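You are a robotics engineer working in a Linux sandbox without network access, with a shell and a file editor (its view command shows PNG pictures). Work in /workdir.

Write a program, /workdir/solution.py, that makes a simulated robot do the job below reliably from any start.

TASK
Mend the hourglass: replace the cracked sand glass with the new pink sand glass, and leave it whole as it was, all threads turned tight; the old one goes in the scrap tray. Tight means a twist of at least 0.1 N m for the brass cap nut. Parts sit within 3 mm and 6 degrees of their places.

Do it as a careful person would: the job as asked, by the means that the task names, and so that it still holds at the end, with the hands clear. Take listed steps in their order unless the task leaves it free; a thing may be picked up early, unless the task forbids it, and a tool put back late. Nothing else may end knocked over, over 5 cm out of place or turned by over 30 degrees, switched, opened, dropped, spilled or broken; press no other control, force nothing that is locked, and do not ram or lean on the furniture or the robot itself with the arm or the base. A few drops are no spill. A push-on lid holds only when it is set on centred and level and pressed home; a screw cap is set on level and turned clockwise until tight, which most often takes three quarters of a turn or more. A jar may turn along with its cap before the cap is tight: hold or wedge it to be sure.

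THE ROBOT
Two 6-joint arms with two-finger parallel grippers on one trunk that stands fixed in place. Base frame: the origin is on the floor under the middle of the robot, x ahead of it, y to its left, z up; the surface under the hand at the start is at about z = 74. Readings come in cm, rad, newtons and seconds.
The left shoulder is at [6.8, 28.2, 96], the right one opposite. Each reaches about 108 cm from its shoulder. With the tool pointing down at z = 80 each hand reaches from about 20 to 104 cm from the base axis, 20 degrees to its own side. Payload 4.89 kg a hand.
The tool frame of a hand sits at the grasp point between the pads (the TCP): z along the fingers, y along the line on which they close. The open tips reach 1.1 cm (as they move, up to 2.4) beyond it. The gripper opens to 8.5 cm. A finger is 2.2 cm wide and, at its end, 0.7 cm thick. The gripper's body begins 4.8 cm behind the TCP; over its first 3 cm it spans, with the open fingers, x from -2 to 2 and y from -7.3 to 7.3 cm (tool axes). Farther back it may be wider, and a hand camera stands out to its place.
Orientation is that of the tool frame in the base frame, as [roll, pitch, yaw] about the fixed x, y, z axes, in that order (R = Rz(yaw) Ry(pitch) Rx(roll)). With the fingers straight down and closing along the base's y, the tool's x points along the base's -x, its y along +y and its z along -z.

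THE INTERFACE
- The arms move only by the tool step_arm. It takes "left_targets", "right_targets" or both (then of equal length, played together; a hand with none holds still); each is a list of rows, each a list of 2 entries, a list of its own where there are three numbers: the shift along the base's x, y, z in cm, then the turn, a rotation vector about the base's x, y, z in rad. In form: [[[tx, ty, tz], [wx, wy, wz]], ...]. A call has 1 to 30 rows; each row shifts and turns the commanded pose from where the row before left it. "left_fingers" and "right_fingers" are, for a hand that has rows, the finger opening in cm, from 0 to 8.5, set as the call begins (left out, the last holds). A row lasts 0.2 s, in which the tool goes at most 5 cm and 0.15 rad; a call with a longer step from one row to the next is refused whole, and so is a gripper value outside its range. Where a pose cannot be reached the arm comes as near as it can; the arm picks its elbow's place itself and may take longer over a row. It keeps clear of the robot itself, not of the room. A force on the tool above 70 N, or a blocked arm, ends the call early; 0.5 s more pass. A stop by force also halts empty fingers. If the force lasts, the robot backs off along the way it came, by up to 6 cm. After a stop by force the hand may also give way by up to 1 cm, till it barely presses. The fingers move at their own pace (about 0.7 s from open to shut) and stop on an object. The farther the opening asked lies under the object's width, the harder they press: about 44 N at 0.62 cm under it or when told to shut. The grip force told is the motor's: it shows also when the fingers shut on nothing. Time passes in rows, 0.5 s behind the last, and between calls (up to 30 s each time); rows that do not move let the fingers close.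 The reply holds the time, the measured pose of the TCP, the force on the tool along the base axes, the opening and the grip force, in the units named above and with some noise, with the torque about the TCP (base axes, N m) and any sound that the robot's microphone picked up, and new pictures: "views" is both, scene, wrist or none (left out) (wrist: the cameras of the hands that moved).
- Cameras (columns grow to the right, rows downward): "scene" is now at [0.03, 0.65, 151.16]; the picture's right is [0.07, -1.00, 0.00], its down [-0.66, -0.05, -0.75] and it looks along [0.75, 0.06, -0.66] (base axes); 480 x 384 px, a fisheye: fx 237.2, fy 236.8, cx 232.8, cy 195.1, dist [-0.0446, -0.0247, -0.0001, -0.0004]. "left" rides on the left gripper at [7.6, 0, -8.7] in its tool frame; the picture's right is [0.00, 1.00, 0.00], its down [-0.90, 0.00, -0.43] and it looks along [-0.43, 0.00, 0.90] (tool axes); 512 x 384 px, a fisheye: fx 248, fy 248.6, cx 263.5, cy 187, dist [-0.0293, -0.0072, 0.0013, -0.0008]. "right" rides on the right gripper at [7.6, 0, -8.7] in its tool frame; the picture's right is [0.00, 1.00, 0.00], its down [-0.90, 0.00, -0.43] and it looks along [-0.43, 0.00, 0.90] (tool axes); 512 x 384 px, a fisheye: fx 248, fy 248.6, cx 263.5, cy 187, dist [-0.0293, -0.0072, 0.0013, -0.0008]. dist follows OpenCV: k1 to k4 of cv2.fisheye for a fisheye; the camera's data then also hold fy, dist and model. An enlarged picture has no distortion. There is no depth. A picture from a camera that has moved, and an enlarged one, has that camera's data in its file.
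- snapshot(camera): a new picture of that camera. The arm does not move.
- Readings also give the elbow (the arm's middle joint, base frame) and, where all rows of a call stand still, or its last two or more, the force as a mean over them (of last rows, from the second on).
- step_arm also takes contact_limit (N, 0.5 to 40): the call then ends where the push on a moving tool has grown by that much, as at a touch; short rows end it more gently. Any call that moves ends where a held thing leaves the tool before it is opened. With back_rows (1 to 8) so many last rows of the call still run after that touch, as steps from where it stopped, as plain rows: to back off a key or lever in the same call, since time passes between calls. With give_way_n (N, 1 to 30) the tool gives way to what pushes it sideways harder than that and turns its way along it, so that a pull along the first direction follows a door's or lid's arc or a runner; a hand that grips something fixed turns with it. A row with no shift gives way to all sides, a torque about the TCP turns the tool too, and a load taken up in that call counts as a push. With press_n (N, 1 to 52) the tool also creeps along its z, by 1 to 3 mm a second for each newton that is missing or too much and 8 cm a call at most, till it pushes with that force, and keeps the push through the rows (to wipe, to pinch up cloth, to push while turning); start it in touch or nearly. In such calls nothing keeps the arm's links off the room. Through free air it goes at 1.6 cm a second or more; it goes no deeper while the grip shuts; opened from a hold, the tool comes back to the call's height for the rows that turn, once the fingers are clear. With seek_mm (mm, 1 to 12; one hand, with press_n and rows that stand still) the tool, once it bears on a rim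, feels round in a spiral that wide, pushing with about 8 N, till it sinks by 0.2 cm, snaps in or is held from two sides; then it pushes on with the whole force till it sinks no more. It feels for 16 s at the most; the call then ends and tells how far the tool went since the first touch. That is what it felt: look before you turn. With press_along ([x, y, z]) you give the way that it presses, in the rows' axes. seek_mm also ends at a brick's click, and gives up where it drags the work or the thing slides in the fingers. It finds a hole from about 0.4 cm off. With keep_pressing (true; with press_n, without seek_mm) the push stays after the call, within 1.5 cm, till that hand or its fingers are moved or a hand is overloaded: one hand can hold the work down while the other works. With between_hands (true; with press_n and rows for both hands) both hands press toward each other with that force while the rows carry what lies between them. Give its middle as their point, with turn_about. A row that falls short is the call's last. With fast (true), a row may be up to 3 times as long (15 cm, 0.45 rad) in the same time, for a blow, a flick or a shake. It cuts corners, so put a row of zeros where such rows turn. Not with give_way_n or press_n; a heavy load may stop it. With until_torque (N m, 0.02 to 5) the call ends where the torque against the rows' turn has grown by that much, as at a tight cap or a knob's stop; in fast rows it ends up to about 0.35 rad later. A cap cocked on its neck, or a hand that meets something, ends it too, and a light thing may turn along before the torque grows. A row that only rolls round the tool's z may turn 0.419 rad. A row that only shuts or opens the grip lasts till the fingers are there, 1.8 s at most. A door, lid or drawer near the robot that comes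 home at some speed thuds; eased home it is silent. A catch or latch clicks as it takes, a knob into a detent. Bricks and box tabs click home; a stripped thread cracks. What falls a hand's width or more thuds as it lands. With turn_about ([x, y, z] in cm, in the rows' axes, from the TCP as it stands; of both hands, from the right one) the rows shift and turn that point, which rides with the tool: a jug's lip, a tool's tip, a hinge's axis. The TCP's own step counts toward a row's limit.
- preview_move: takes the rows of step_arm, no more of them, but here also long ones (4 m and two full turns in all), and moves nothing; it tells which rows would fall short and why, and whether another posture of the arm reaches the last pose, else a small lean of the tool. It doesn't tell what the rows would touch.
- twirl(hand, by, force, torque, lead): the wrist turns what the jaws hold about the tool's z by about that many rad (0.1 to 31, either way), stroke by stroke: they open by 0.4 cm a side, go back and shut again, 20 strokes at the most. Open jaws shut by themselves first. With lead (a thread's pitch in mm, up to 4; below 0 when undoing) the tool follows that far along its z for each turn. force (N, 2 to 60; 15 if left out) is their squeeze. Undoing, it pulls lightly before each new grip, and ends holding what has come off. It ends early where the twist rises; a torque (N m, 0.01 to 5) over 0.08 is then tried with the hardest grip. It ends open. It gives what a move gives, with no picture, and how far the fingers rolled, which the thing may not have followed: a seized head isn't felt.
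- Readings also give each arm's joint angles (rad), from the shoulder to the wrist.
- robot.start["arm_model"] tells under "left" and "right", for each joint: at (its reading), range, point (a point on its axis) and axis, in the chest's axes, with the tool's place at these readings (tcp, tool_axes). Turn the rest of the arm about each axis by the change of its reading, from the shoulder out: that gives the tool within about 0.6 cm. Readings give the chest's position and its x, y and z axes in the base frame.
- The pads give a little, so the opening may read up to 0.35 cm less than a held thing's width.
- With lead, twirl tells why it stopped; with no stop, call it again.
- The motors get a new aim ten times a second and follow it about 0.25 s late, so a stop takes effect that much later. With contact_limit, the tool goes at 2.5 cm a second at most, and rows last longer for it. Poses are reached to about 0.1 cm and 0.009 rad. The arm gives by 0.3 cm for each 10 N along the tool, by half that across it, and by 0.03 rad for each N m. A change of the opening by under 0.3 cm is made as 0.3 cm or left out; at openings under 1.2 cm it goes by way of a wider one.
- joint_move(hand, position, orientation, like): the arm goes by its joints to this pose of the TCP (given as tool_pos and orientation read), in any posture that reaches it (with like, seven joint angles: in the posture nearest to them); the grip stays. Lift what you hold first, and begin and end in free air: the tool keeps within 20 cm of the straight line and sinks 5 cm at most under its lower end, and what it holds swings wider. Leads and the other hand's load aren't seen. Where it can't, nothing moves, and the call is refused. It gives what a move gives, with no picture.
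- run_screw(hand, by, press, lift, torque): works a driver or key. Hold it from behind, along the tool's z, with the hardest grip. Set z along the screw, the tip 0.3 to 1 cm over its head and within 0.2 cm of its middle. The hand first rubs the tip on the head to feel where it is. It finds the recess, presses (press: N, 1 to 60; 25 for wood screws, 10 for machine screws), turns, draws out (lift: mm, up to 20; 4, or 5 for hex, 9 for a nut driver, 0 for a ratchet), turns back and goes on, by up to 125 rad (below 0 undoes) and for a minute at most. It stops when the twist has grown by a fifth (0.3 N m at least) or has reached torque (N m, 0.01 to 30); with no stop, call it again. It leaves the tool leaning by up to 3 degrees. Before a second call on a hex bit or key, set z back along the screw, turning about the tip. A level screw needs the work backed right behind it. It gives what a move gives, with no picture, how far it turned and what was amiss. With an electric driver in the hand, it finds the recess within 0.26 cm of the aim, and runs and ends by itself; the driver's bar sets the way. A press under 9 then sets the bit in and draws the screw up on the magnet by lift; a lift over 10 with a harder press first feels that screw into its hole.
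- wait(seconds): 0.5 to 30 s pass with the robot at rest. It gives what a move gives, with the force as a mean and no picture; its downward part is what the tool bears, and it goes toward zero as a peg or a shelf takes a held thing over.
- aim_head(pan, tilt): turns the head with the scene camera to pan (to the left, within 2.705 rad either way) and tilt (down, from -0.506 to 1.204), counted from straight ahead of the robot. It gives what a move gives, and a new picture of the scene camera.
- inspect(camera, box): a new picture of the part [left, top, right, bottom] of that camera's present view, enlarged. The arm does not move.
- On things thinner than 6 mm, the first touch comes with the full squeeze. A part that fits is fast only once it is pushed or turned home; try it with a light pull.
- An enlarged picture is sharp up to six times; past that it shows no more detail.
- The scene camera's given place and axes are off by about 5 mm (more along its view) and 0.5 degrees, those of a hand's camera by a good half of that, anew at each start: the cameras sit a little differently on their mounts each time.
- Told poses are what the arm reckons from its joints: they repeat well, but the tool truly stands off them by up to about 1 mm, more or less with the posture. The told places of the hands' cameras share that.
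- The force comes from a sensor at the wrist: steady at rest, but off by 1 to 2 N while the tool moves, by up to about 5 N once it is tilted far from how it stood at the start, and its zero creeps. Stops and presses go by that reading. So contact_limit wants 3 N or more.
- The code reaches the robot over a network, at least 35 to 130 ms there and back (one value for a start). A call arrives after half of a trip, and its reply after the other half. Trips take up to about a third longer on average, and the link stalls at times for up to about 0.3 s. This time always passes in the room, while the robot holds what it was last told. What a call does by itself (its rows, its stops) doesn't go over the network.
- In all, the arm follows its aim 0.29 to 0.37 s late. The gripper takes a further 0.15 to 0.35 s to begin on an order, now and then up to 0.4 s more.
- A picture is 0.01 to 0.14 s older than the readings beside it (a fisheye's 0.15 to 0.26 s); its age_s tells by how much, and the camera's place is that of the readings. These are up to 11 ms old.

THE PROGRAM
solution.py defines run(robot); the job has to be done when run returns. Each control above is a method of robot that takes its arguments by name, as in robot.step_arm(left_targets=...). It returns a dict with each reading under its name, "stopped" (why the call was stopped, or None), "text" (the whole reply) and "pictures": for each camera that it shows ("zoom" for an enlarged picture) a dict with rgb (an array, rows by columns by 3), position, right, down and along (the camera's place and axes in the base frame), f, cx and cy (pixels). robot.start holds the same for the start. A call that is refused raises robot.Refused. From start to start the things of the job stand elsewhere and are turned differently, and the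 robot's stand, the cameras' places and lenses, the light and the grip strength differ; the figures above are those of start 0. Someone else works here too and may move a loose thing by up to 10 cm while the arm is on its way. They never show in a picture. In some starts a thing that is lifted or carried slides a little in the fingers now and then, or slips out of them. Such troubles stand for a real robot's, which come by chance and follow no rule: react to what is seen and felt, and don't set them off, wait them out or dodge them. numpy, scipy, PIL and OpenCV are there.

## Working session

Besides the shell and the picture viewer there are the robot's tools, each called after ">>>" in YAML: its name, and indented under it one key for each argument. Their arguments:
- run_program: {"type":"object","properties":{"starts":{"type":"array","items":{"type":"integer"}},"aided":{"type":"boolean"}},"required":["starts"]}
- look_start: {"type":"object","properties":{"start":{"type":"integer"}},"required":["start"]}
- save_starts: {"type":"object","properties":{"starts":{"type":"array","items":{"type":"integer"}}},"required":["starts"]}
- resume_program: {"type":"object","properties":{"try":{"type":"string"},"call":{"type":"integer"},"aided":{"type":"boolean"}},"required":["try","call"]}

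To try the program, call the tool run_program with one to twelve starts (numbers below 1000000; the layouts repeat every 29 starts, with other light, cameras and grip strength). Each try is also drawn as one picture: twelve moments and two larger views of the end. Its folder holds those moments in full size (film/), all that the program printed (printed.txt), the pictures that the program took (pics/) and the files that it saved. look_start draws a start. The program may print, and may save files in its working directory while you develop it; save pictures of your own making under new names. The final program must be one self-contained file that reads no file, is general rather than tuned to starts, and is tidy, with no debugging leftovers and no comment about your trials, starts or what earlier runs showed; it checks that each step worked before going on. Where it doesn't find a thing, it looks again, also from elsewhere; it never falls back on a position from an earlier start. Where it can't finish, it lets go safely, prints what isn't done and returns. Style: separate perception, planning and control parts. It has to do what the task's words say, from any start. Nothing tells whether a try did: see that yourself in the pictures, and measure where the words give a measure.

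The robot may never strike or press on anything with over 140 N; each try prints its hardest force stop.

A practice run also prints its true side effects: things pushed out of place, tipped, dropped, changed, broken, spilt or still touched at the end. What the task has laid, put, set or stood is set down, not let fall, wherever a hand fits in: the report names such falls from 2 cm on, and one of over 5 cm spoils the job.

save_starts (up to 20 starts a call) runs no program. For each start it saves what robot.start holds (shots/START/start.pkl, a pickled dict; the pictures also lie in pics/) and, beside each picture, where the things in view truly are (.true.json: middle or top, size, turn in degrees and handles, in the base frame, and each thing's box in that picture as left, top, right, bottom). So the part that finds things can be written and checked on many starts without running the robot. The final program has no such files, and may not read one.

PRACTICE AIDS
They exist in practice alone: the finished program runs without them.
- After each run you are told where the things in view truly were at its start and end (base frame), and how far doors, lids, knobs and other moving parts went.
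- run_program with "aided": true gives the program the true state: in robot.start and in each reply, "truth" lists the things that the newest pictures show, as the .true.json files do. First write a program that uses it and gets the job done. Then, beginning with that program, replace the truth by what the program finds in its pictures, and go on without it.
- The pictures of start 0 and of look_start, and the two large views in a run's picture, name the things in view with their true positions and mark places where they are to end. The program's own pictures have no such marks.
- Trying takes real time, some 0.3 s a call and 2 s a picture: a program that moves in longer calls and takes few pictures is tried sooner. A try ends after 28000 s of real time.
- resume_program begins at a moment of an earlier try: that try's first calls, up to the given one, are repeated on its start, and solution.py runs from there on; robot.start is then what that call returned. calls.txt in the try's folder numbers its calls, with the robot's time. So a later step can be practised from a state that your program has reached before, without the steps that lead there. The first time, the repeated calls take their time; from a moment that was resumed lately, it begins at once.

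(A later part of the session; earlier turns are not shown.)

View /workdir/runs/048_start110/film.png

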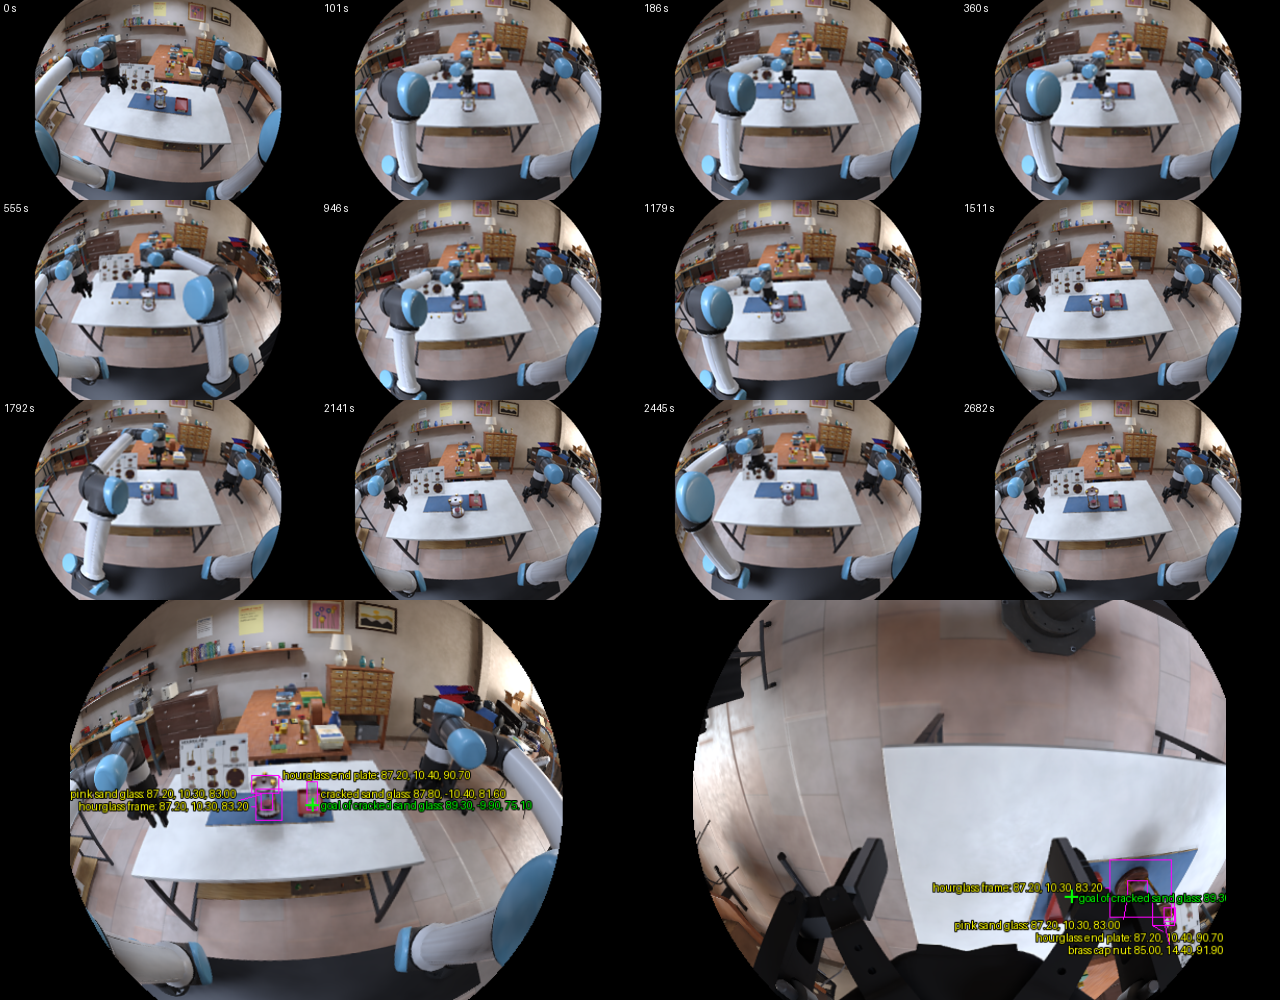

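```bash
cd /workdir && sed -n 1095,1200p runs/048_start110/log.txt | grep -v preview | cut -c1-210 | head -70
```

```text
   FIT base [71.25  5.67 75.53] yaw -54.8 tilt 0.6 d=[ 0.09 -0.15 -0.04] s=0.21 err= w=2.04 base:0.76 knob:0.34 nut0:0.00 nut1:0.02 nut2:0.02 plate:0.52 post2:0.04
   FIT base [71.26  5.68 75.55] yaw -48.7 tilt 0.6 d=[ 0.09 -0.15 -0.02] s=0.21 err= w=2.04 base:0.76 knob:0.31 nut0:0.01 nut1:0.10 nut2:0.02 plate:0.52 post2:0.04
   FIT base [71.25  5.67 75.52] yaw -35.7 tilt 0.6 d=[ 0.08 -0.15 -0.05] s=0.22 err= w=2.04 base:0.72 knob:0.33 nut0:0.12 nut1:0.07 nut2:0.11 plate:0.53 post2:0.10
   FIT base [71.26  5.67 75.39] yaw -32.7 tilt 0.5 d=[ 0.1  -0.16 -0.18] s=0.18 err= w=2.04 base:0.65 knob:0.11 nut0:0.10 nut1:0.12 nut2:0.07 plate:0.47 post2:0.17
   FIT base [71.25  5.67 75.51] yaw -22.6 tilt 0.5 d=[ 0.08 -0.15 -0.06] s=0.22 err= w=2.04 base:0.71 knob:0.30 nut0:0.03 nut1:0.16 nut2:0.09 plate:0.60 post1:0.47
   FIT base [71.23  5.71 75.55] yaw -11.3 tilt 0.2 d=[ 0.06 -0.12 -0.02] s=0.42 err= w=2.04 base:0.64 knob:0.15 nut0:0.39 nut1:0.56 nut2:0.43 plate:0.32 post1:0.15
   FIT base [71.23  5.71 75.55] yaw -11.2 tilt 0.2 d=[ 0.06 -0.12 -0.02] s=0.42 err= w=2.04 base:0.64 knob:0.15 nut0:0.39 nut1:0.56 nut2:0.43 plate:0.32 post1:0.15
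   FIT base [71.24  5.65 75.51] yaw -0.9 tilt 0.7 d=[ 0.08 -0.18 -0.06] s=0.29 err= w=2.04 base:0.76 knob:0.32 nut0:0.01 nut1:0.12 nut2:0.10 plate:0.58 post1:0.12
   FIT base [71.25  5.66 75.5 ] yaw 8.5 tilt 0.6 d=[ 0.08 -0.16 -0.07] s=0.28 err= w=2.04 base:0.75 knob:0.27 nut1:0.09 nut2:0.04 plate:0.58 post1:0.02
   FIT base [71.24  5.67 75.5 ] yaw 14.0 tilt 0.6 d=[ 0.08 -0.16 -0.06] s=0.29 err= w=2.04 base:0.71 knob:0.31 nut1:0.07 nut2:0.06 plate:0.56 post1:0.05
   FIT base [71.24  5.66 75.51] yaw 26.6 tilt 0.6 d=[ 0.07 -0.16 -0.06] s=0.28 err= w=2.04 base:0.73 knob:0.32 nut1:0.02 plate:0.54 post1:0.03
   FIT base [71.24  5.66 75.51] yaw 32.9 tilt 0.6 d=[ 0.07 -0.17 -0.06] s=0.29 err= w=2.04 base:0.73 knob:0.31 nut1:0.03 plate:0.54 post1:0.02
   FIT base [71.24  5.66 75.51] yaw 41.8 tilt 0.6 d=[ 0.08 -0.17 -0.06] s=0.28 err= w=2.04 base:0.74 knob:0.31 nut0:0.00 nut1:0.03 plate:0.54 post1:0.01
   HOLD hourglass shift [-0.02 -0.07  0.  ] turn [ 0.23 -0.3   0.05] at [-0.   -0.09  1.88]
[903] travel.cross.go l t=1503.4 p=[75.94, 7.16, 94.7] tilt=[ 86. -43.] q6=-0.169 F=[0.0, 0.1, 2.1] Mz=-0.01 w=2.07 g=0.0 STOP stopped in row 9 (left hand): the force on the tool changed by as much as was asked
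TB check_grip < play < go < cross < travel < set_down < put_hourglass_back < st
PRINT Trouble in 'put the hourglass back': the hourglass has left the fingers.
[904] free_fingers.set_fingers l t=1505.1 p=[75.91, 7.19, 94.52] tilt=[ 84. -45.] q6=-0.171 F=[0.2, 0.2, 1.1] Mz=0.02 w=3.64 g=0.1  
== STEP put the hourglass back 1505.1
[906] travel.cross.go l t=1506.4 p=[75.82, 7.22, 99.02] tilt=[ 84. -45.] q6=-0.171 F=[0.7, 0.6, 0.2] Mz=-0.03 w=3.64 g=0.0  
[907] travel.cross.go l t=1509.7 p=[46.08, 37.93, 110.05] tilt=[2. 4.] q6=-0.234 F=[0.5, 0.2, 0.6] Mz=0.0 w=3.64 g=0.1  
[910] look_for_tray.look.enlarge ZOOM {'camera': 'scene', 'box': [173, 141, 291, 259]}
[911] travel.cross.go l t=1514.8 p=[68.01, 10.97, 109.93] tilt=[-2.  0.] q6=-0.194 F=[0.4, 0.4, 0.3] Mz=0.02 w=8.53 g=0.0  
[913] view_round.look.enlarge ZOOM {'camera': 'left', 'box': [139, 25, 385, 271]}
   FIT base [74.59  7.05 73.96] yaw -9.3 tilt 0.0 d=[-0.15  0.1  -0.  ] s=0.31 err= w=8.53 base:0.22 knob:0.36 nut0:0.21 nut1:0.51 nut2:0.28 plate:0.32 post1:0.08 post2:0.24
   FIT base [78.99 -1.73 73.96] yaw -47.2 tilt 0.0 d=[ 0.28 -0.32  0.  ] s=0.17 err= w=8.53 base:0.02 knob:0.28 nut0:0.17 nut1:0.09 nut2:0.22 plate:0.23 post1:0.07 post2:0.23
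   FIT base [ 87.77 -11.6   73.96] yaw 16.9 tilt 0.0 d=[-0.18 -0.07  0.  ] s=0.15 err= w=8.53 base:0.24 nut1:0.22 plate:0.11 post0:0.07 post1:0.07 post2:0.02 shoulder1:0.14
   FIT base [74.43  7.17 74.67] yaw -12.3 tilt 0.0 d=[ 0.12 -0.22  0.01] s=0.28 err= w=8.53 base:0.17 knob:0.24 nut0:0.33 nut1:0.17 nut2:0.36 plate:0.34 post1:0.22 post2:0.11
   FIT base [78.5  -1.24 74.66] yaw -50.9 tilt 0.0 d=[ 0.23  0.17 -0.  ] s=0.16 err= w=8.53 base:0.02 knob:0.28 nut0:0.22 nut1:0.04 nut2:0.19 plate:0.20 post1:0.08 post2:0.18
   FIT base [ 86.32 -12.33  74.66] yaw -5.7 tilt 0.0 d=[ 0.13 -0.36  0.  ] s=0.17 err= w=8.53 base:0.25 nut1:0.24 plate:0.06 post0:0.05 post1:0.07 post2:0.19 shoulder1:0.53
[916] travel.cross.go l t=1530.5 p=[67.89, 3.12, 109.91] tilt=[-1.  6.] q6=0.813 F=[0.5, 0.3, 0.9] Mz=0.0 w=8.53 g=0.1  
[918] view_round.look.enlarge ZOOM {'camera': 'left', 'box': [141, 25, 386, 271]}
   FIT base [74.81  7.05 73.97] yaw -8.2 tilt 0.0 d=[ 0.07 -0.34  0.01] s=0.27 err= w=8.53 base:0.17 knob:0.24 nut0:0.42 nut1:0.23 nut2:0.25 plate:0.28 post2:0.11
   FIT base [ 86.04 -12.43  73.96] yaw -10.4 tilt 0.0 d=[-0.14 -0.02 -0.  ] s=0.15 err= w=8.53 base:0.10 knob:0.04 nut1:0.24 plate:0.13 post0:0.25 post1:0.05 post2:0.02
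   FIT base [82.11 -9.45 73.96] yaw 25.1 tilt 0.0 d=[-0.12 -0.12 -0.  ] s=0.17 err= w=8.53 base:0.10 knob:0.12 nut0:0.15 nut1:0.34 plate:0.10 post0:0.00 post1:0.04 post2:0.22
   FIT base [74.46  6.86 74.65] yaw -7.9 tilt 0.0 d=[-0.29 -0.1  -0.01] s=0.31 err= w=8.53 base:0.25 knob:0.25 nut0:0.53 nut1:0.30 nut2:0.15 plate:0.33 post2:0.17
   FIT base [ 86.3  -11.69  74.66] yaw -35.5 tilt 0.0 d=[0.11 0.27 0.  ] s=0.14 err= w=8.53 base:0.18 knob:0.05 nut1:0.21 plate:0.10 post0:0.00 post1:0.02 post2:0.09
   FIT base [ 83.39 -12.89  74.66] yaw -7.3 tilt 0.0 d=[ 0.28 -0.04  0.  ] s=0.14 err= w=8.53 base:0.11 nut1:0.21 plate:0.12 post1:0.04 post2:0.02
[921] travel.cross.go l t=1547.0 p=[74.27, 15.8, 109.96] tilt=[-0. -0.] q6=-1.18 F=[0.6, -0.4, 0.6] Mz=0.01 w=8.53 g=0.0  
[923] view_round.look.enlarge ZOOM {'camera': 'left', 'box': [138, 25, 386, 273]}
   FIT base [74.6   6.88 73.96] yaw -12.3 tilt 0.0 d=[-0.14 -0.08  0.  ] s=0.31 err= w=8.53 base:0.15 knob:0.16 nut0:0.33 nut1:0.23 nut2:0.45 plate:0.41 post1:0.15
   FIT base [ 85.76 -12.91  73.96] yaw -42.2 tilt 0.0 d=[ 0.02 -0.5   0.  ] s=0.17 err= w=8.53 base:0.27 plate:0.05 post0:0.25 post1:0.12 post2:0.10 shoulder1:0.06
   FIT base [ 83.75 -12.74  73.96] yaw 42.7 tilt 0.0 d=[-0.24  0.11 -0.  ] s=0.11 err= w=8.53 base:0.12 plate:0.05 post0:0.13 post1:0.11 post2:0.17
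   FIT base [ 85.62 -12.45  74.66] yaw -28.7 tilt 0.0 d=[-0.12 -0.04 -0.  ] s=0.15 err= w=8.53 base:0.29 plate:0.02 post0:0.14 post1:0.12 post2:0.02 shoulder1:0.03
   FIT base [74.6   7.36 74.65] yaw -11.6 tilt 0.0 d=[-0.14 -0.03 -0.01] s=0.26 err= w=8.53 base:0.11 knob:0.15 nut0:0.22 nut1:0.27 nut2:0.33 plate:0.36 post1:0.16
   FIT base [ 84.38 -12.11  74.66] yaw 39.5 tilt 0.0 d=[ 0.4  -0.14  0.  ] s=0.14 err= w=8.53 base:0.21 plate:0.03 post0:0.05 post1:0.16 post2:0.18 shoulder1:0.00
[926] travel.cross.go l t=1566.0 p=[75.74, -2.12, 109.92] tilt=[7. 4.] q6=1.937 F=[0.1, 0.3, 0.9] Mz=0.0 w=8.53 g=0.1  
[928] view_round.look.enlarge ZOOM {'camera': 'left', 'box': [142, 24, 388, 271]}
   FIT base [74.67  7.16 73.96] yaw -7.7 tilt 0.0 d=[-0.07  0.21  0.  ] s=0.30 err= w=8.53 base:0.19 knob:0.23 nut0:0.21 nut1:0.45 nut2:0.22 plate:0.41 post0:0.11 post2:0.36
   FIT base [ 82.6  -10.26  73.96] yaw 45.8 tilt 0.0 d=[-0.06 -0.05  0.  ] s=0.14 err= w=8.53 base:0.21 knob:0.11 nut0:0.13 nut1:0.15 nut2:0.12 plate:0.14
   FIT base [ 84.44 -10.63  73.96] yaw -65.3 tilt 0.0 d=[ 0.02  0.01 -0.  ] s=0.11 err= w=8.53 base:0.12 knob:0.12 nut0:0.13 nut1:0.10 nut2:0.07 plate:0.13 post2:0.04
   FIT base [74.64  6.83 74.66] yaw -7.1 tilt 0.0 d=[-0.1  -0.12 -0.  ] s=0.29 err= w=8.53 base:0.20 knob:0.32 nut0:0.35 nut1:0.24 nut2:0.37 plate:0.24 post0:0.15 post2:0.37
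   FIT base [ 82.57 -10.18  74.66] yaw 46.8 tilt 0.0 d=[-0.1   0.03 -0.  ] s=0.13 err= w=8.53 base:0.23 knob:0.17 nut0:0.07 nut1:0.15 nut2:0.11 plate:0.14
   FIT base [ 82.87 -12.24  74.66] yaw -32.2 tilt 0.0 d=[ 0.2  -0.27  0.  ] s=0.12 err= w=8.53 base:0.17 knob:0.08 nut0:0.12 nut1:0.12 nut2:0.14 plate:0.12
[931] travel.cross.go l t=1585.1 p=[75.78, -2.09, 109.99] tilt=[-1. -4.] q6=-0.007 F=[0.6, 0.1, 0.6] Mz=0.01 w=8.53 g=0.1  
[933] travel.cross.go l t=1588.9 p=[83.08, 12.61, 109.92] tilt=[-1. -0.] q6=-2.26 F=[0.1, 0.3, 0.9] Mz=0.03 w=8.53 g=0.1  
[935] view_round.look.enlarge ZOOM {'camera': 'left', 'box': [138, 25, 385, 272]}
   FIT base [74.45  7.06 73.96] yaw -9.6 tilt 0.0 d=[-0.29  0.11  0.  ] s=0.32 err= w=8.53 base:0.15 knob:0.25 nut0:0.21 nut1:0.42 nut2:0.40 plate:0.39 post0:0.23 post1:0.26
   FIT base [76.66  7.13 73.96] yaw -14.9 tilt 0.0 d=[ 0.15  0.18 -0.  ] s=0.12 err= w=8.53 base:0.18 knob:0.02 nut0:0.19 nut1:0.08 nut2:0.16 plate:0.09 post0:0.14 post1:0.13
   FIT base [ 81.94 -12.3   73.96] yaw 14.8 tilt 0.0 d=[-0.29  0.11 -0.  ] s=0.11 err= w=8.53 base:0.04 knob:0.16 nut0:0.01 nut1:0.14 nut2:0.19 plate:0.07 post0:0.09 post1:0.12 post2:0.12
   FIT base [74.75  7.22 74.65] yaw -11.1 tilt 0.0 d=[-0.44 -0.17 -0.01] s=0.25 err= w=8.53 base:0.14 knob:0.15 nut0:0.21 nut1:0.30 nut2:0.29 plate:0.29 post0:0.13 post1:0.32
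   FIT base [64.09  3.03 74.66] yaw -32.9 tilt 0.0 d=[-0.1   0.04  0.  ] s=0.06 err= w=8.53 base:0.07 knob:0.09 nut0:0.02 nut1:0.09 plate:0.05 post0:0.07 post1:0.05 post2:0.08
   FIT base [88.17  0.06 74.66] yaw 17.2 tilt 0.0 d=[-0.22  0.15  0.  ] s=0.13 err= w=8.53 base:0.03 knob:0.33 nut0:0.07 nut1:0.25 nut2:0.06 plate:0.11 post0:0.01 post1:0.01
[936] travel.cross.go l t=1605.7 p=[64.48, 4.9, 109.91] tilt=[-1.  2.] q6=-0.197 F=[0.8, 0.2, 0.7] Mz=0.01 w=8.53 g=0.1  
[938] view_round.look.enlarge ZOOM {'camera': 'left', 'box': [140, 25, 386, 271]}
   FIT base [75.11  6.96 73.96] yaw -10.6 tilt 0.0 d=[ 0.03 -0.08  0.  ] s=0.28 err= w=8.53 base:0.31 knob:0.15 nut0:0.52 nut1:0.20 nut2:0.23 plate:0.29 post1:0.21 post2:0.20
   FIT base [91.68 -9.52 73.96] yaw 39.3 tilt 0.0 d=[-0.12 -0.28 -0.  ] s=0.14 err= w=8.53 base:0.21 plate:0.11 post0:0.00 post1:0.15 post2:0.11 shoulder1:0.16
   FIT base [ 87.89 -14.12  73.96] yaw 11.6 tilt 0.0 d=[ 0.05 -0.04 -0.  ] s=0.13 err= w=8.53 base:0.17 plate:0.12 post0:0.09 post1:0.17 post2:0.01 shoulder1:0.19
   FIT base [74.38  7.05 74.66] yaw -7.1 tilt 0.0 d=[-0.26  0.01  0.  ] s=0.30 err= w=8.53 base:0.25 knob:0.36 nut0:0.15 nut1:0.45 nut2:0.31 plate:0.33 post1:0.07 post2:0.29
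   FIT base [ 87.51 -13.59  74.66] yaw 14.0 tilt 0.0 d=[0.11 0.05 0.  ] s=0.13 err= w=8.53 base:0.15 plate:0.13 post0:0.17 post1:0.16 post2:0.02 shoulder1:0.12
```

```bash
cd /workdir && sed -n 1038,1094p runs/048_start110/log.txt | grep -v preview | awk '!/FIT/ || ($0 ~ /s=0\.[3-9]/)' | cut -c1-200 | head -30; echo ......; sed -n 1446,1861p runs/048_start110/log.txt | grep -v "preview\|ZOOM" | awk '!/FIT/ || ($0 ~ /s=0\.(3[3-9]|[4-9])/)' | grep -v "travel.cross" | cut -c1-200 | head -70
```

```text
== STEP put the hourglass back 1455.6
[863] travel.cross.go l t=1458.2 p=[68.09, 2.22, 98.96] tilt=[ 0. -1.] q6=0.389 F=[0.3, 0.6, 0.3] Mz=0.0 w=3.2 g=0.1  
[864] travel.cross.go l t=1461.3 p=[45.92, 37.93, 110.0] tilt=[2. 2.] q6=-0.244 F=[0.5, 0.0, 1.0] Mz=-0.02 w=3.2 g=0.0  
[867] look_for_tray.look.enlarge ZOOM {'camera': 'scene', 'box': [172, 141, 291, 260]}
[880] travel.cross.go l t=1468.7 p=[71.19, 5.86, 98.98] tilt=[ 87. -52.] q6=-0.185 F=[0.1, 1.2, 1.0] Mz=0.0 w=3.6 g=0.1  
[881] find.travel.go l t=1469.7 p=[71.11, 5.85, 98.41] tilt=[ 87. -52.] q6=-0.185 F=[0.2, 0.2, 1.6] Mz=0.02 w=3.6 g=0.1  
[883] view_round.look.enlarge ZOOM {'camera': 'left', 'box': [161, 59, 365, 263]}
   FIT base [71.25  5.72 73.96] yaw -11.3 tilt 0.1 d=[-0.    0.01  0.  ] s=0.44 err= w=3.6 base:0.49 knob:0.14 nut0:0.54 nut1:0.62 nut2:0.45 plate:0.30 post1:0.34
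   FIT base [71.25  5.72 73.96] yaw -11.3 tilt 0.1 d=[-0.   -0.07  0.  ] s=0.44 err= w=3.6 base:0.50 knob:0.14 nut0:0.54 nut1:0.62 nut2:0.45 plate:0.30 post1:0.34
   FIT base [71.25  5.71 73.96] yaw -11.3 tilt 0.1 d=[-0.24  0.16 -0.  ] s=0.44 err= w=3.6 base:0.54 knob:0.14 nut0:0.55 nut1:0.59 nut2:0.45 plate:0.29 post1:0.23
   FIT base [71.29  5.69 73.96] yaw -11.3 tilt 0.2 d=[ 0.03 -0.1  -0.  ] s=0.45 err= w=3.6 base:0.71 knob:0.14 nut0:0.55 nut1:0.61 nut2:0.44 plate:0.29 post1:0.32
   FIT base [71.29  5.68 73.96] yaw -11.3 tilt 0.2 d=[-0.2   0.13 -0.  ] s=0.45 err= w=3.6 base:0.73 knob:0.14 nut0:0.55 nut1:0.61 nut2:0.44 plate:0.29 post1:0.31
   FIT base [71.29  5.69 73.96] yaw -11.3 tilt 0.2 d=[ 0.27 -0.34 -0.  ] s=0.45 err= w=3.6 base:0.71 knob:0.14 nut0:0.55 nut1:0.61 nut2:0.44 plate:0.30 post1:0.31
[895] pick_up.take.go l t=1484.9 p=[71.09, 5.83, 97.36] tilt=[ 86. -42.] q6=-0.19 F=[0.3, 0.4, 1.4] Mz=0.0 w=3.6 g=0.0  
[896] pick_up.take.go l t=1488.3 p=[71.11, 5.74, 92.8] tilt=[ 87. -52.] q6=-0.183 F=[0.2, 0.1, 1.2] Mz=0.02 w=3.6 g=0.1  
[897] take.settle.go l t=1489.2 p=[71.11, 5.84, 92.94] tilt=[ 87. -44.] q6=-0.182 F=[0.5, 0.0, 1.1] Mz=0.0 w=3.6 g=0.0  
[898] take.close_on.set_fingers l t=1490.8 p=[71.11, 5.81, 92.83] tilt=[ 88. -43.] q6=-0.183 F=[0.6, 0.0, 0.8] Mz=-0.03 w=2.04 g=40.9  
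[899] pick_up.rise.go l t=1492.5 p=[71.03, 5.85, 94.44] tilt=[ 86. -43.] q6=-0.182 F=[0.9, 0.0, -9.3] Mz=-0.01 w=2.04 g=41.0  
[901] view_round.look.enlarge ZOOM {'camera': 'left', 'box': [120, 46, 411, 337]}
   FIT base [71.23  5.71 75.55] yaw -11.3 tilt 0.2 d=[ 0.06 -0.12 -0.02] s=0.42 err= w=2.04 base:0.64 knob:0.15 nut0:0.39 nut1:0.56 nut2:0.43 plate:0.32 post1:0.15
   FIT base [71.23  5.71 75.55] yaw -11.2 tilt 0.2 d=[ 0.06 -0.12 -0.02] s=0.42 err= w=2.04 base:0.64 knob:0.15 nut0:0.39 nut1:0.56 nut2:0.43 plate:0.32 post1:0.15
   FIT base [71.22  5.71 75.55] yaw -11.3 tilt 0.2 d=[ 0.06 -0.12 -0.02] s=0.42 err= w=2.04 base:0.63 knob:0.15 nut0:0.39 nut1:0.57 nut2:0.43 plate:0.32 post1:0.15
......
PRINT Trouble in 'put the hourglass back': the hourglass is nowhere to be seen.
== STEP put the hourglass back 2126.6
   FIT base [76.43  7.8  73.43] yaw -9.4 tilt 0.0 d=[ 0.65 -0.02 -0.53] s=0.36 err= w=0.0 base:0.49 knob:0.16 nut0:0.46 nut1:0.31 nut2:0.13 plate:0.44 post0:0.40 post1:0.61 post2:0.70 shoulder2:0.18
   FIT base [74.37  7.67 74.45] yaw -9.9 tilt 0.0 d=[ 0.5  -0.15  0.49] s=0.45 err= w=0.0 base:0.43 knob:0.69 nut0:0.27 nut1:0.53 nut2:0.34 plate:0.59 post0:0.21 post1:0.38 post2:0.60 shoulder2:0.28
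   FIT base [76.71  7.78 73.35] yaw -10.5 tilt 0.0 d=[-0.97 -0.05 -0.61] s=0.33 err= w=0.0 base:0.56 knob:0.09 nut0:0.35 nut1:0.29 nut2:0.11 plate:0.38 post0:0.55 post1:0.59 post2:0.65 shoulder2:0.07
   FIT base [75.68  7.7  74.08] yaw -8.8 tilt 0.0 d=[ 0.84 -0.12 -0.58] s=0.35 err= w=0.0 base:0.39 knob:0.14 nut0:0.46 nut1:0.30 nut2:0.14 plate:0.41 post0:0.36 post1:0.59 post2:0.64 shoulder2:0.28
   FIT base [73.87  7.63 74.89] yaw -9.5 tilt 0.0 d=[0.93 0.28 0.23] s=0.45 err= w=0.0 base:0.44 knob:0.68 nut0:0.29 nut1:0.51 nut2:0.30 plate:0.61 post0:0.19 post1:0.33 post2:0.61 shoulder2:0.22
[1171] find.travel.go l t=2325.7 p=[74.29, 7.78, 98.38] tilt=[ 91. -51.] q6=-0.187 F=[1.2, 0.6, 0.7] Mz=-0.01 w=3.6 g=0.1  
   FIT base [75.61  7.12 74.52] yaw -11.2 tilt 3.8 d=[0.84 0.33 0.56] s=0.36 err= w=3.6 base:0.20 knob:0.20 nut0:0.53 nut1:0.19 nut2:0.43 plate:0.43 post1:0.50
   FIT base [76.15  7.78 73.58] yaw -9.1 tilt 0.0 d=[ 0.84 -0.36 -0.38] s=0.35 err= w=0.0 base:0.37 knob:0.20 nut0:0.46 nut1:0.31 nut2:0.12 plate:0.44 post0:0.26 post1:0.60 post2:0.70 shoulder2:0.45
   FIT base [76.65  7.79 73.32] yaw -9.9 tilt 0.0 d=[-0.52  0.12 -0.64] s=0.36 err= w=0.0 base:0.58 knob:0.11 nut0:0.43 nut1:0.31 nut2:0.11 plate:0.42 post0:0.47 post1:0.60 post2:0.68 shoulder2:0.15
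   FIT base [74.3   7.66 74.54] yaw -9.6 tilt 0.0 d=[ 0.86 -0.01  0.58] s=0.45 err= w=0.0 base:0.40 knob:0.68 nut0:0.31 nut1:0.52 nut2:0.33 plate:0.59 post0:0.18 post1:0.33 post2:0.62 shoulder2:0.25
   FIT base [75.69  7.69 74.07] yaw -9.4 tilt 0.0 d=[ 0.86  0.02 -0.59] s=0.34 err= w=0.0 base:0.41 knob:0.12 nut0:0.45 nut1:0.29 nut2:0.11 plate:0.41 post0:0.42 post1:0.61 post2:0.70 shoulder2:0.30
   FIT base [73.88  7.62 74.9 ] yaw -10.0 tilt 0.0 d=[ 0.89 -0.05  0.24] s=0.44 err= w=0.0 base:0.39 knob:0.67 nut0:0.32 nut1:0.47 nut2:0.35 plate:0.61 post0:0.20 post1:0.28 post2:0.59 shoulder2:0.22
[1238] find.travel.go l t=2533.2 p=[76.51, 7.82, 98.37] tilt=[ 92. -46.] q6=-0.18 F=[1.3, 0.7, 0.6] Mz=-0.01 w=3.64 g=0.1  
   FIT base [75.85  7.4  74.48] yaw -10.1 tilt 4.8 d=[1.13 0.33 0.52] s=0.42 err= w=3.64 base:0.94 knob:0.11 nut0:0.48 nut1:0.51 nut2:0.49 plate:0.36
   FIT base [75.85  7.4  74.48] yaw -10.0 tilt 4.9 d=[-0. -0.  0.] s=0.39 err= w=3.64 base:0.13 knob:0.12 nut0:0.43 nut1:0.50 nut2:0.48 plate:0.34
   FIT base [75.38  7.33 74.22] yaw -8.4 tilt 2.8 d=[0.43 0.1  0.26] s=0.33 err= w=3.64 base:0.30 knob:0.35 nut0:0.14 nut1:0.46 nut2:0.19 plate:0.64
   FIT base [75.52  6.87 74.5 ] yaw -11.2 tilt 3.6 d=[0.81 0.05 0.54] s=0.35 err= w=3.64 base:0.19 knob:0.23 nut0:0.49 nut1:0.18 nut2:0.44 plate:0.33
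[1258] pick_up.take.go l t=2576.1 p=[75.67, 7.46, 97.41] tilt=[ 93. -39.] q6=-0.18 F=[0.8, 0.5, 0.5] Mz=0.01 w=3.64 g=0.1  
[1259] pick_up.take.go l t=2578.9 p=[75.64, 7.45, 93.34] tilt=[ 93. -45.] q6=-0.173 F=[0.2, 0.6, -0.1] Mz=0.0 w=3.64 g=0.0 STOP stopped in row 10 (left hand): the force on the tool changed by as much 
[1260] take.settle.go l t=2579.9 p=[75.69, 7.45, 93.48] tilt=[ 83. -48.] q6=-0.183 F=[-0.5, -2.2, -1.1] Mz=0.03 w=3.67 g=1.6  
[1261] take.close_on.set_fingers l t=2581.2 p=[75.65, 7.37, 93.62] tilt=[ 78. -45.] q6=-0.183 F=[-1.4, -3.1, 2.3] Mz=-0.01 w=2.04 g=41.0  
[1262] pick_up.rise.go l t=2582.9 p=[75.74, 7.51, 95.11] tilt=[ 87. -45.] q6=-0.183 F=[1.5, 0.4, -9.7] Mz=-0.02 w=2.04 g=40.7  
[1265] lay_aside.rise.go l t=2592.6 p=[75.78, 7.5, 101.1] tilt=[ 87. -45.] q6=-0.183 F=[0.9, 0.7, -9.5] Mz=-0.03 w=2.04 g=40.8  
[1268] lay_aside.rise.go l t=2602.6 p=[69.73, 6.47, 97.12] tilt=[ 87. -45.] q6=-0.145 F=[0.8, 0.7, -9.1] Mz=0.0 w=2.04 g=40.8  
[1269] lay_aside.rise.go l t=2609.0 p=[69.78, 6.46, 93.29] tilt=[ 89. -46.] q6=-0.145 F=[1.1, 0.4, -8.4] Mz=0.02 w=2.04 g=40.7 STOP stopped in row 29 (left hand): the force on the tool changed by as m
[1270] lay_aside.let_go.set_fingers l t=2610.4 p=[69.73, 6.56, 93.31] tilt=[ 90. -45.] q6=-0.147 F=[0.6, 0.2, 0.3] Mz=0.01 w=3.64 g=0.1  
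[1271] lay_aside.let_go.go l t=2612.3 p=[69.69, 6.49, 98.29] tilt=[ 90. -45.] q6=-0.145 F=[1.1, 0.7, -0.3] Mz=-0.01 w=3.64 g=0.1  
TB check_hold < ch < fetch < put_hourglass_back < st
PRINT Trouble in 'put the hourglass back': the hourglass cannot be made out in the fingers.
[1272] free_fingers.set_fingers l t=2613.2 p=[69.7, 6.48, 98.28] tilt=[ 90. -45.] q6=-0.145 F=[1.5, 0.4, 0.0] Mz=-0.01 w=3.64 g=0.0  
== STEP put the hourglass back 2613.2
[1292] find.travel.go l t=2625.9 p=[69.85, 6.58, 98.05] tilt=[ 86. -49.] q6=-0.194 F=[0.6, 0.2, 0.8] Mz=0.0 w=3.64 g=0.1  
   FIT base [69.79  6.32 73.96] yaw -11.2 tilt 0.0 d=[ 0.04 -0.12  0.  ] s=0.44 err= w=3.64 base:0.49 knob:0.14 nut0:0.55 nut1:0.61 nut2:0.45 plate:0.28 post1:0.51
   FIT base [69.83  6.31 73.94] yaw -11.4 tilt 0.0 d=[-0.16  0.11 -0.02] s=0.35 err= w=3.64 base:0.68 knob:0.12 nut0:0.44 nut1:0.27 nut2:0.37 plate:0.37 post1:0.30
   FIT base [69.83  6.3  73.96] yaw -11.2 tilt 0.2 d=[ 0.08 -0.15 -0.  ] s=0.45 err= w=3.64 base:0.72 knob:0.14 nut0:0.56 nut1:0.61 nut2:0.45 plate:0.28 post1:0.39
   FIT base [69.83  6.29 73.96] yaw -11.2 tilt 0.2 d=[-0.16  0.09 -0.  ] s=0.45 err= w=3.64 base:0.72 knob:0.15 nut0:0.56 nut1:0.60 nut2:0.45 plate:0.28 post1:0.40
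   FIT base [69.83  6.3  73.96] yaw -11.2 tilt 0.2 d=[-0.24 -0.22 -0.  ] s=0.45 err= w=3.64 base:0.71 knob:0.15 nut0:0.56 nut1:0.60 nut2:0.45 plate:0.28 post1:0.41
[1306] pick_up.take.go l t=2640.8 p=[69.67, 6.39, 97.38] tilt=[ 86. -48.] q6=-0.192 F=[0.6, 0.5, 0.6] Mz=0.0 w=3.64 g=0.1  
[1307] pick_up.take.go l t=2643.5 p=[69.69, 6.4, 92.82] tilt=[ 86. -48.] q6=-0.182 F=[0.7, 0.3, 1.0] Mz=0.03 w=3.64 g=0.0  
[1308] take.close_on.set_fingers l t=2645.1 p=[69.71, 6.43, 92.82] tilt=[ 86. -48.] q6=-0.183 F=[1.7, 2.0, 0.9] Mz=0.04 w=2.04 g=40.6  
[1309] pick_up.rise.go l t=2646.8 p=[69.68, 6.4, 94.4] tilt=[ 86. -47.] q6=-0.183 F=[0.9, 0.7, -9.7] Mz=-0.01 w=2.04 g=40.9  
   FIT base [69.85  6.26 75.53] yaw -11.3 tilt 0.3 d=[ 0.1  -0.05 -0.01] s=0.42 err= w=2.04 base:0.69 knob:0.14 nut0:0.39 nut1:0.54 nut2:0.45 plate:0.33 post1:0.11
   FIT base [69.85  6.26 75.53] yaw -11.3 tilt 0.3 d=[ 0.1  -0.05 -0.01] s=0.42 err= w=2.04 base:0.69 knob:0.14 nut0:0.40 nut1:0.54 nut2:0.45 plate:0.33 post1:0.11
   FIT base [69.85  6.26 75.53] yaw -11.3 tilt 0.3 d=[ 0.1  -0.05 -0.01] s=0.43 err= w=2.04 base:0.69 knob:0.14 nut0:0.40 nut1:0.55 nut2:0.45 plate:0.33 post1:0.11
   FIT base [69.85  6.26 75.53] yaw -11.3 tilt 0.3 d=[ 0.1  -0.05 -0.01] s=0.42 err= w=2.04 base:0.69 knob:0.14 nut0:0.40 nut1:0.54 nut2:0.45 plate:0.33 post1:0.11
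   FIT base [69.85  6.26 75.53] yaw -11.3 tilt 0.3 d=[ 0.1  -0.05 -0.01] s=0.42 err= w=2.04 base:0.69 knob:0.14 nut0:0.40 nut1:0.54 nut2:0.45 plate:0.33 post1:0.11
   HOLD hourglass shift [ 0.01 -0.05 -0.02] turn [ 0.03 -0.34  0.12] at [ 0.07 -0.1   1.85]
   FIT base [87.09 10.11 75.78] yaw -2.7 tilt 0.2 d=[-0.16  0.06 -0.03] s=0.43 err= w=2.04 base:0.65 knob:0.22 nut0:0.47 nut1:0.49 nut2:0.45 plate:0.35 post1:0.04
   FIT base [87.09 10.11 75.78] yaw -2.7 tilt 0.2 d=[-0.16  0.06 -0.03] s=0.42 err= w=2.04 base:0.67 knob:0.22 nut0:0.47 nut1:0.48 nut2:0.45 plate:0.34 post1:0.04
   FIT base [87.18 10.08 75.77] yaw -2.7 tilt 0.2 d=[-0.07  0.03 -0.04] s=0.39 err= w=2.04 base:0.33 knob:0.23 nut0:0.50 nut1:0.47 nut2:0.42 plate:0.31 post1:0.06
   FIT base [87.19 10.07 75.77] yaw -2.7 tilt 0.3 d=[-0.07  0.02 -0.04] s=0.39 err= w=2.04 base:0.32 knob:0.23 nut0:0.49 nut1:0.49 nut2:0.42 plate:0.31 post1:0.06
   FIT base [87.21 10.08 75.76] yaw -2.7 tilt 0.3 d=[-0.04  0.02 -0.04] s=0.39 err= w=2.04 base:0.34 knob:0.23 nut0:0.49 nut1:0.48 nut2:0.41 plate:0.31 post1:0.06
   HOLD hourglass shift [ 0.01 -0.01 -0.  ] turn [0.22 0.37 0.1 ] at [ 0.07 -0.11  1.84]
[1316] put_hourglass_back.set_down.go l t=2671.0 p=[87.29, 10.44, 94.34] tilt=[ 92. -33.] q6=-0.127 F=[1.1, 0.2, -9.0] Mz=0.01 w=2.04 g=40.6  
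[1317] set_down.lower.go l t=2674.0 p=[87.23, 10.42, 93.51] tilt=[ 93. -29.] q6=-0.126 F=[1.9, 1.2, -7.8] Mz=0.0 w=2.04 g=41.1 STOP stopped in row 12 (left hand): the force on the tool changed by as m
[1318] set_down.let_go.set_fingers l t=2675.3 p=[87.24, 10.43, 93.52] tilt=[ 93. -31.] q6=-0.126 F=[0.4, 0.7, 0.3] Mz=0.0 w=3.64 g=0.0  
[1319] set_down.let_go.go l t=2677.2 p=[87.2, 10.45, 99.02] tilt=[ 93. -31.] q6=-0.126 F=[0.8, 0.8, 0.3] Mz=-0.02 w=3.64 g=0.1  
   FIT base [87.33 10.38 74.65] yaw -2.4 tilt 0.0 d=[ 0.06  0.09 -0.01] s=0.47 err= w=3.64 base:0.44 knob:0.21 nut0:0.56 nut1:0.59 nut2:0.46 plate:0.42 post1:0.42
STATE 16 clear the hands call 1321
== STEP clear the hands 2677.2
PRINT The hourglass is mended.
```

```bash
cd /workdir && awk '/^\[1262\]/{f=1} /^\[1265\]/{exit} f' runs/048_start110/log.txt | cut -c1-200 | head -20; ls runs/048_start110/pics | awk -F_ '$1>1160 && $1<1270' | tr '\n' ' '; grep -n "STATE" runs/048_start110/log.txt | tail -3
```

```text
[1262] pick_up.rise.go l t=2582.9 p=[75.74, 7.51, 95.11] tilt=[ 87. -45.] q6=-0.183 F=[1.5, 0.4, -9.7] Mz=-0.02 w=2.04 g=40.7  
[1264] view_round.look.enlarge ZOOM {'camera': 'left', 'box': [129, 49, 407, 326]}
   FIT base [76.23  7.48 75.69] yaw -10.4 tilt 1.4 d=[0.15 0.02 0.24] s=0.09 err= w=2.04 base:0.26 knob:0.13 nut0:0.16 nut1:0.05 nut2:0.03 plate:0.12 post1:0.01
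   FIT base [76.22  7.49 75.66] yaw -13.1 tilt 2.0 d=[0.15 0.03 0.21] s=0.11 err= w=2.04 base:0.28 knob:0.04 nut0:0.34 nut1:0.05 nut2:0.05 plate:0.10
   FIT base [76.24  7.5  75.69] yaw -10.5 tilt 1.4 d=[0.17 0.04 0.24] s=0.09 err= w=2.04 base:0.26 knob:0.12 nut0:0.15 nut1:0.05 nut2:0.03 plate:0.13 post1:0.01
   FIT base [78.59  6.33 75.64] yaw -9.3 tilt 9.1 d=[ 0.14  0.07 -0.03] s=0.07 err= w=2.04 base:0.01 knob:0.09 nut0:0.15 nut1:0.04 nut2:0.06 plate:0.07
   FIT base [73.82  8.44 75.99] yaw -11.1 tilt 6.7 d=[ 0.13 -0.21  0.36] s=0.10 err= w=2.04 base:0.04 knob:0.09 nut0:0.19 nut1:0.07 nut2:0.04 plate:0.20 post1:0.04 post2:0.01
   FIT base [81.57  4.7  76.55] yaw -8.8 tilt 20.3 d=[ 0.04 -0.03 -0.04] s=0.07 err= w=2.04 knob:0.05 nut0:0.18 nut1:0.03 nut2:0.08 plate:0.05
   FIT base [70.66 10.03 76.67] yaw -12.0 tilt 18.7 d=[ 0.05 -0.17  0.19] s=0.08 err= w=2.04 base:0.02 knob:0.04 nut0:0.14 nut1:0.07 nut2:0.06 plate:0.14 post1:0.02 post2:0.10
   FIT base [76.26  7.45 74.87] yaw -11.0 tilt 1.2 d=[ 0.18 -0.01  0.02] s=0.08 err= w=2.04 base:0.25 knob:0.09 nut0:0.11 nut1:0.06 nut2:0.06 plate:0.04 post1:0.01
   FIT base [78.45  6.24 74.99] yaw -13.4 tilt 8.8 d=[-0.   -0.03 -0.08] s=0.11 err= w=2.04 base:0.01 knob:0.12 nut0:0.42 nut1:0.04 nut2:0.06 plate:0.02
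   FIT base [73.62  8.58 75.21] yaw -11.4 tilt 7.3 d=[-0.07 -0.07  0.18] s=0.07 err= w=2.04 base:0.02 knob:0.12 nut0:0.10 nut1:0.07 nut2:0.06 plate:0.04 post1:0.05 post2:0.02
   FIT base [81.49  4.84 76.23] yaw -9.3 tilt 21.1 d=[-0.04  0.11  0.24] s=0.07 err= w=2.04 knob:0.09 nut0:0.14 nut1:0.10 nut2:0.04 plate:0.03
   FIT base [70.54 10.13 76.06] yaw -5.7 tilt 19.2 d=[-0.07 -0.07  0.18] s=0.07 err= w=2.04 base:0.01 knob:0.05 nut0:0.01 nut1:0.09 nut2:0.08 plate:0.10 post1:0.02 post2:0.07
   FIT base [76.26  7.3  74.28] yaw -9.6 tilt 1.3 d=[ 0.19 -0.16  0.03] s=0.07 err= w=2.04 base:0.28 knob:0.07 nut0:0.07 nut1:0.06 nut2:0.06 plate:0.01 post1:0.01
   FIT base [78.49  6.18 74.71] yaw -9.8 tilt 9.4 d=[ 0.04 -0.09  0.23] s=0.08 err= w=2.04 base:0.01 knob:0.19 nut0:0.09 nut1:0.06 nut2:0.06 plate:0.03
   FIT base [73.77  8.58 74.41] yaw -9.1 tilt 7.7 d=[ 0.08 -0.07 -0.02] s=0.05 err= w=2.04 base:0.05 knob:0.04 nut0:0.05 nut1:0.06 nut2:0.08 plate:0.02 post1:0.06 post2:0.02
   FIT base [81.36  4.75 75.39] yaw -8.3 tilt 20.1 d=[-0.17  0.02  0.  ] s=0.10 err= w=2.04 knob:0.15 nut0:0.22 nut1:0.09 nut2:0.04 plate:0.03
   FIT base [70.67 10.25 75.39] yaw -10.0 tilt 19.3 d=[0.07 0.05 0.12] s=0.06 err= w=2.04 base:0.02 knob:0.05 nut0:0.10 nut1:0.09 nut2:0.05 plate:0.04 post1:0.02 post2:0.03
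   FIT base [76.13  7.31 75.76] yaw -68.9 tilt 0.9 d=[ 0.05 -0.15  0.31] s=0.09 err= w=2.04 base:0.28 knob:0.12 nut1:0.05 nut2:0.02 plate:0.12 post2:0.01
1161_scene.json 1161_scene.png 1163_zoom.json 1163_zoom.png 1164_scene.json 1164_scene.png 1166_zoom.json 1166_zoom.png 1169_zoom.json 1169_zoom.png 1174_zoom.json 1174_zoom.png 1179_zoom.json 1179_zoom.png 1184_zoom.json 1184_zoom.png 1191_zoom.json 1191_zoom.png 1194_zoom.json 1194_zoom.png 1197_zoom.json 1197_zoom.png 1203_zoom.json 1203_zoom.png 1206_zoom.json 1206_zoom.png 1216_zoom.json 1216_zoom.png 1218_scene.json 1218_scene.png 1220_zoom.json 1220_zoom.png 1236_zoom.json 1236_zoom.png 1241_zoom.json 1241_zoom.png 1244_zoom.json 1244_zoom.png 1247_zoom.json 1247_zoom.png 1252_zoom.json 1252_zoom.png 1259_zoom.json 1259_zoom.png 1262_zoom.json 1262_zoom.png 1266_zoom.json 1266_zoom.png 917:STATE 14 screw nut 3 tight call 749
1037:STATE 15 put the hourglass back call 861
1858:STATE 16 clear the hands call 1321
```

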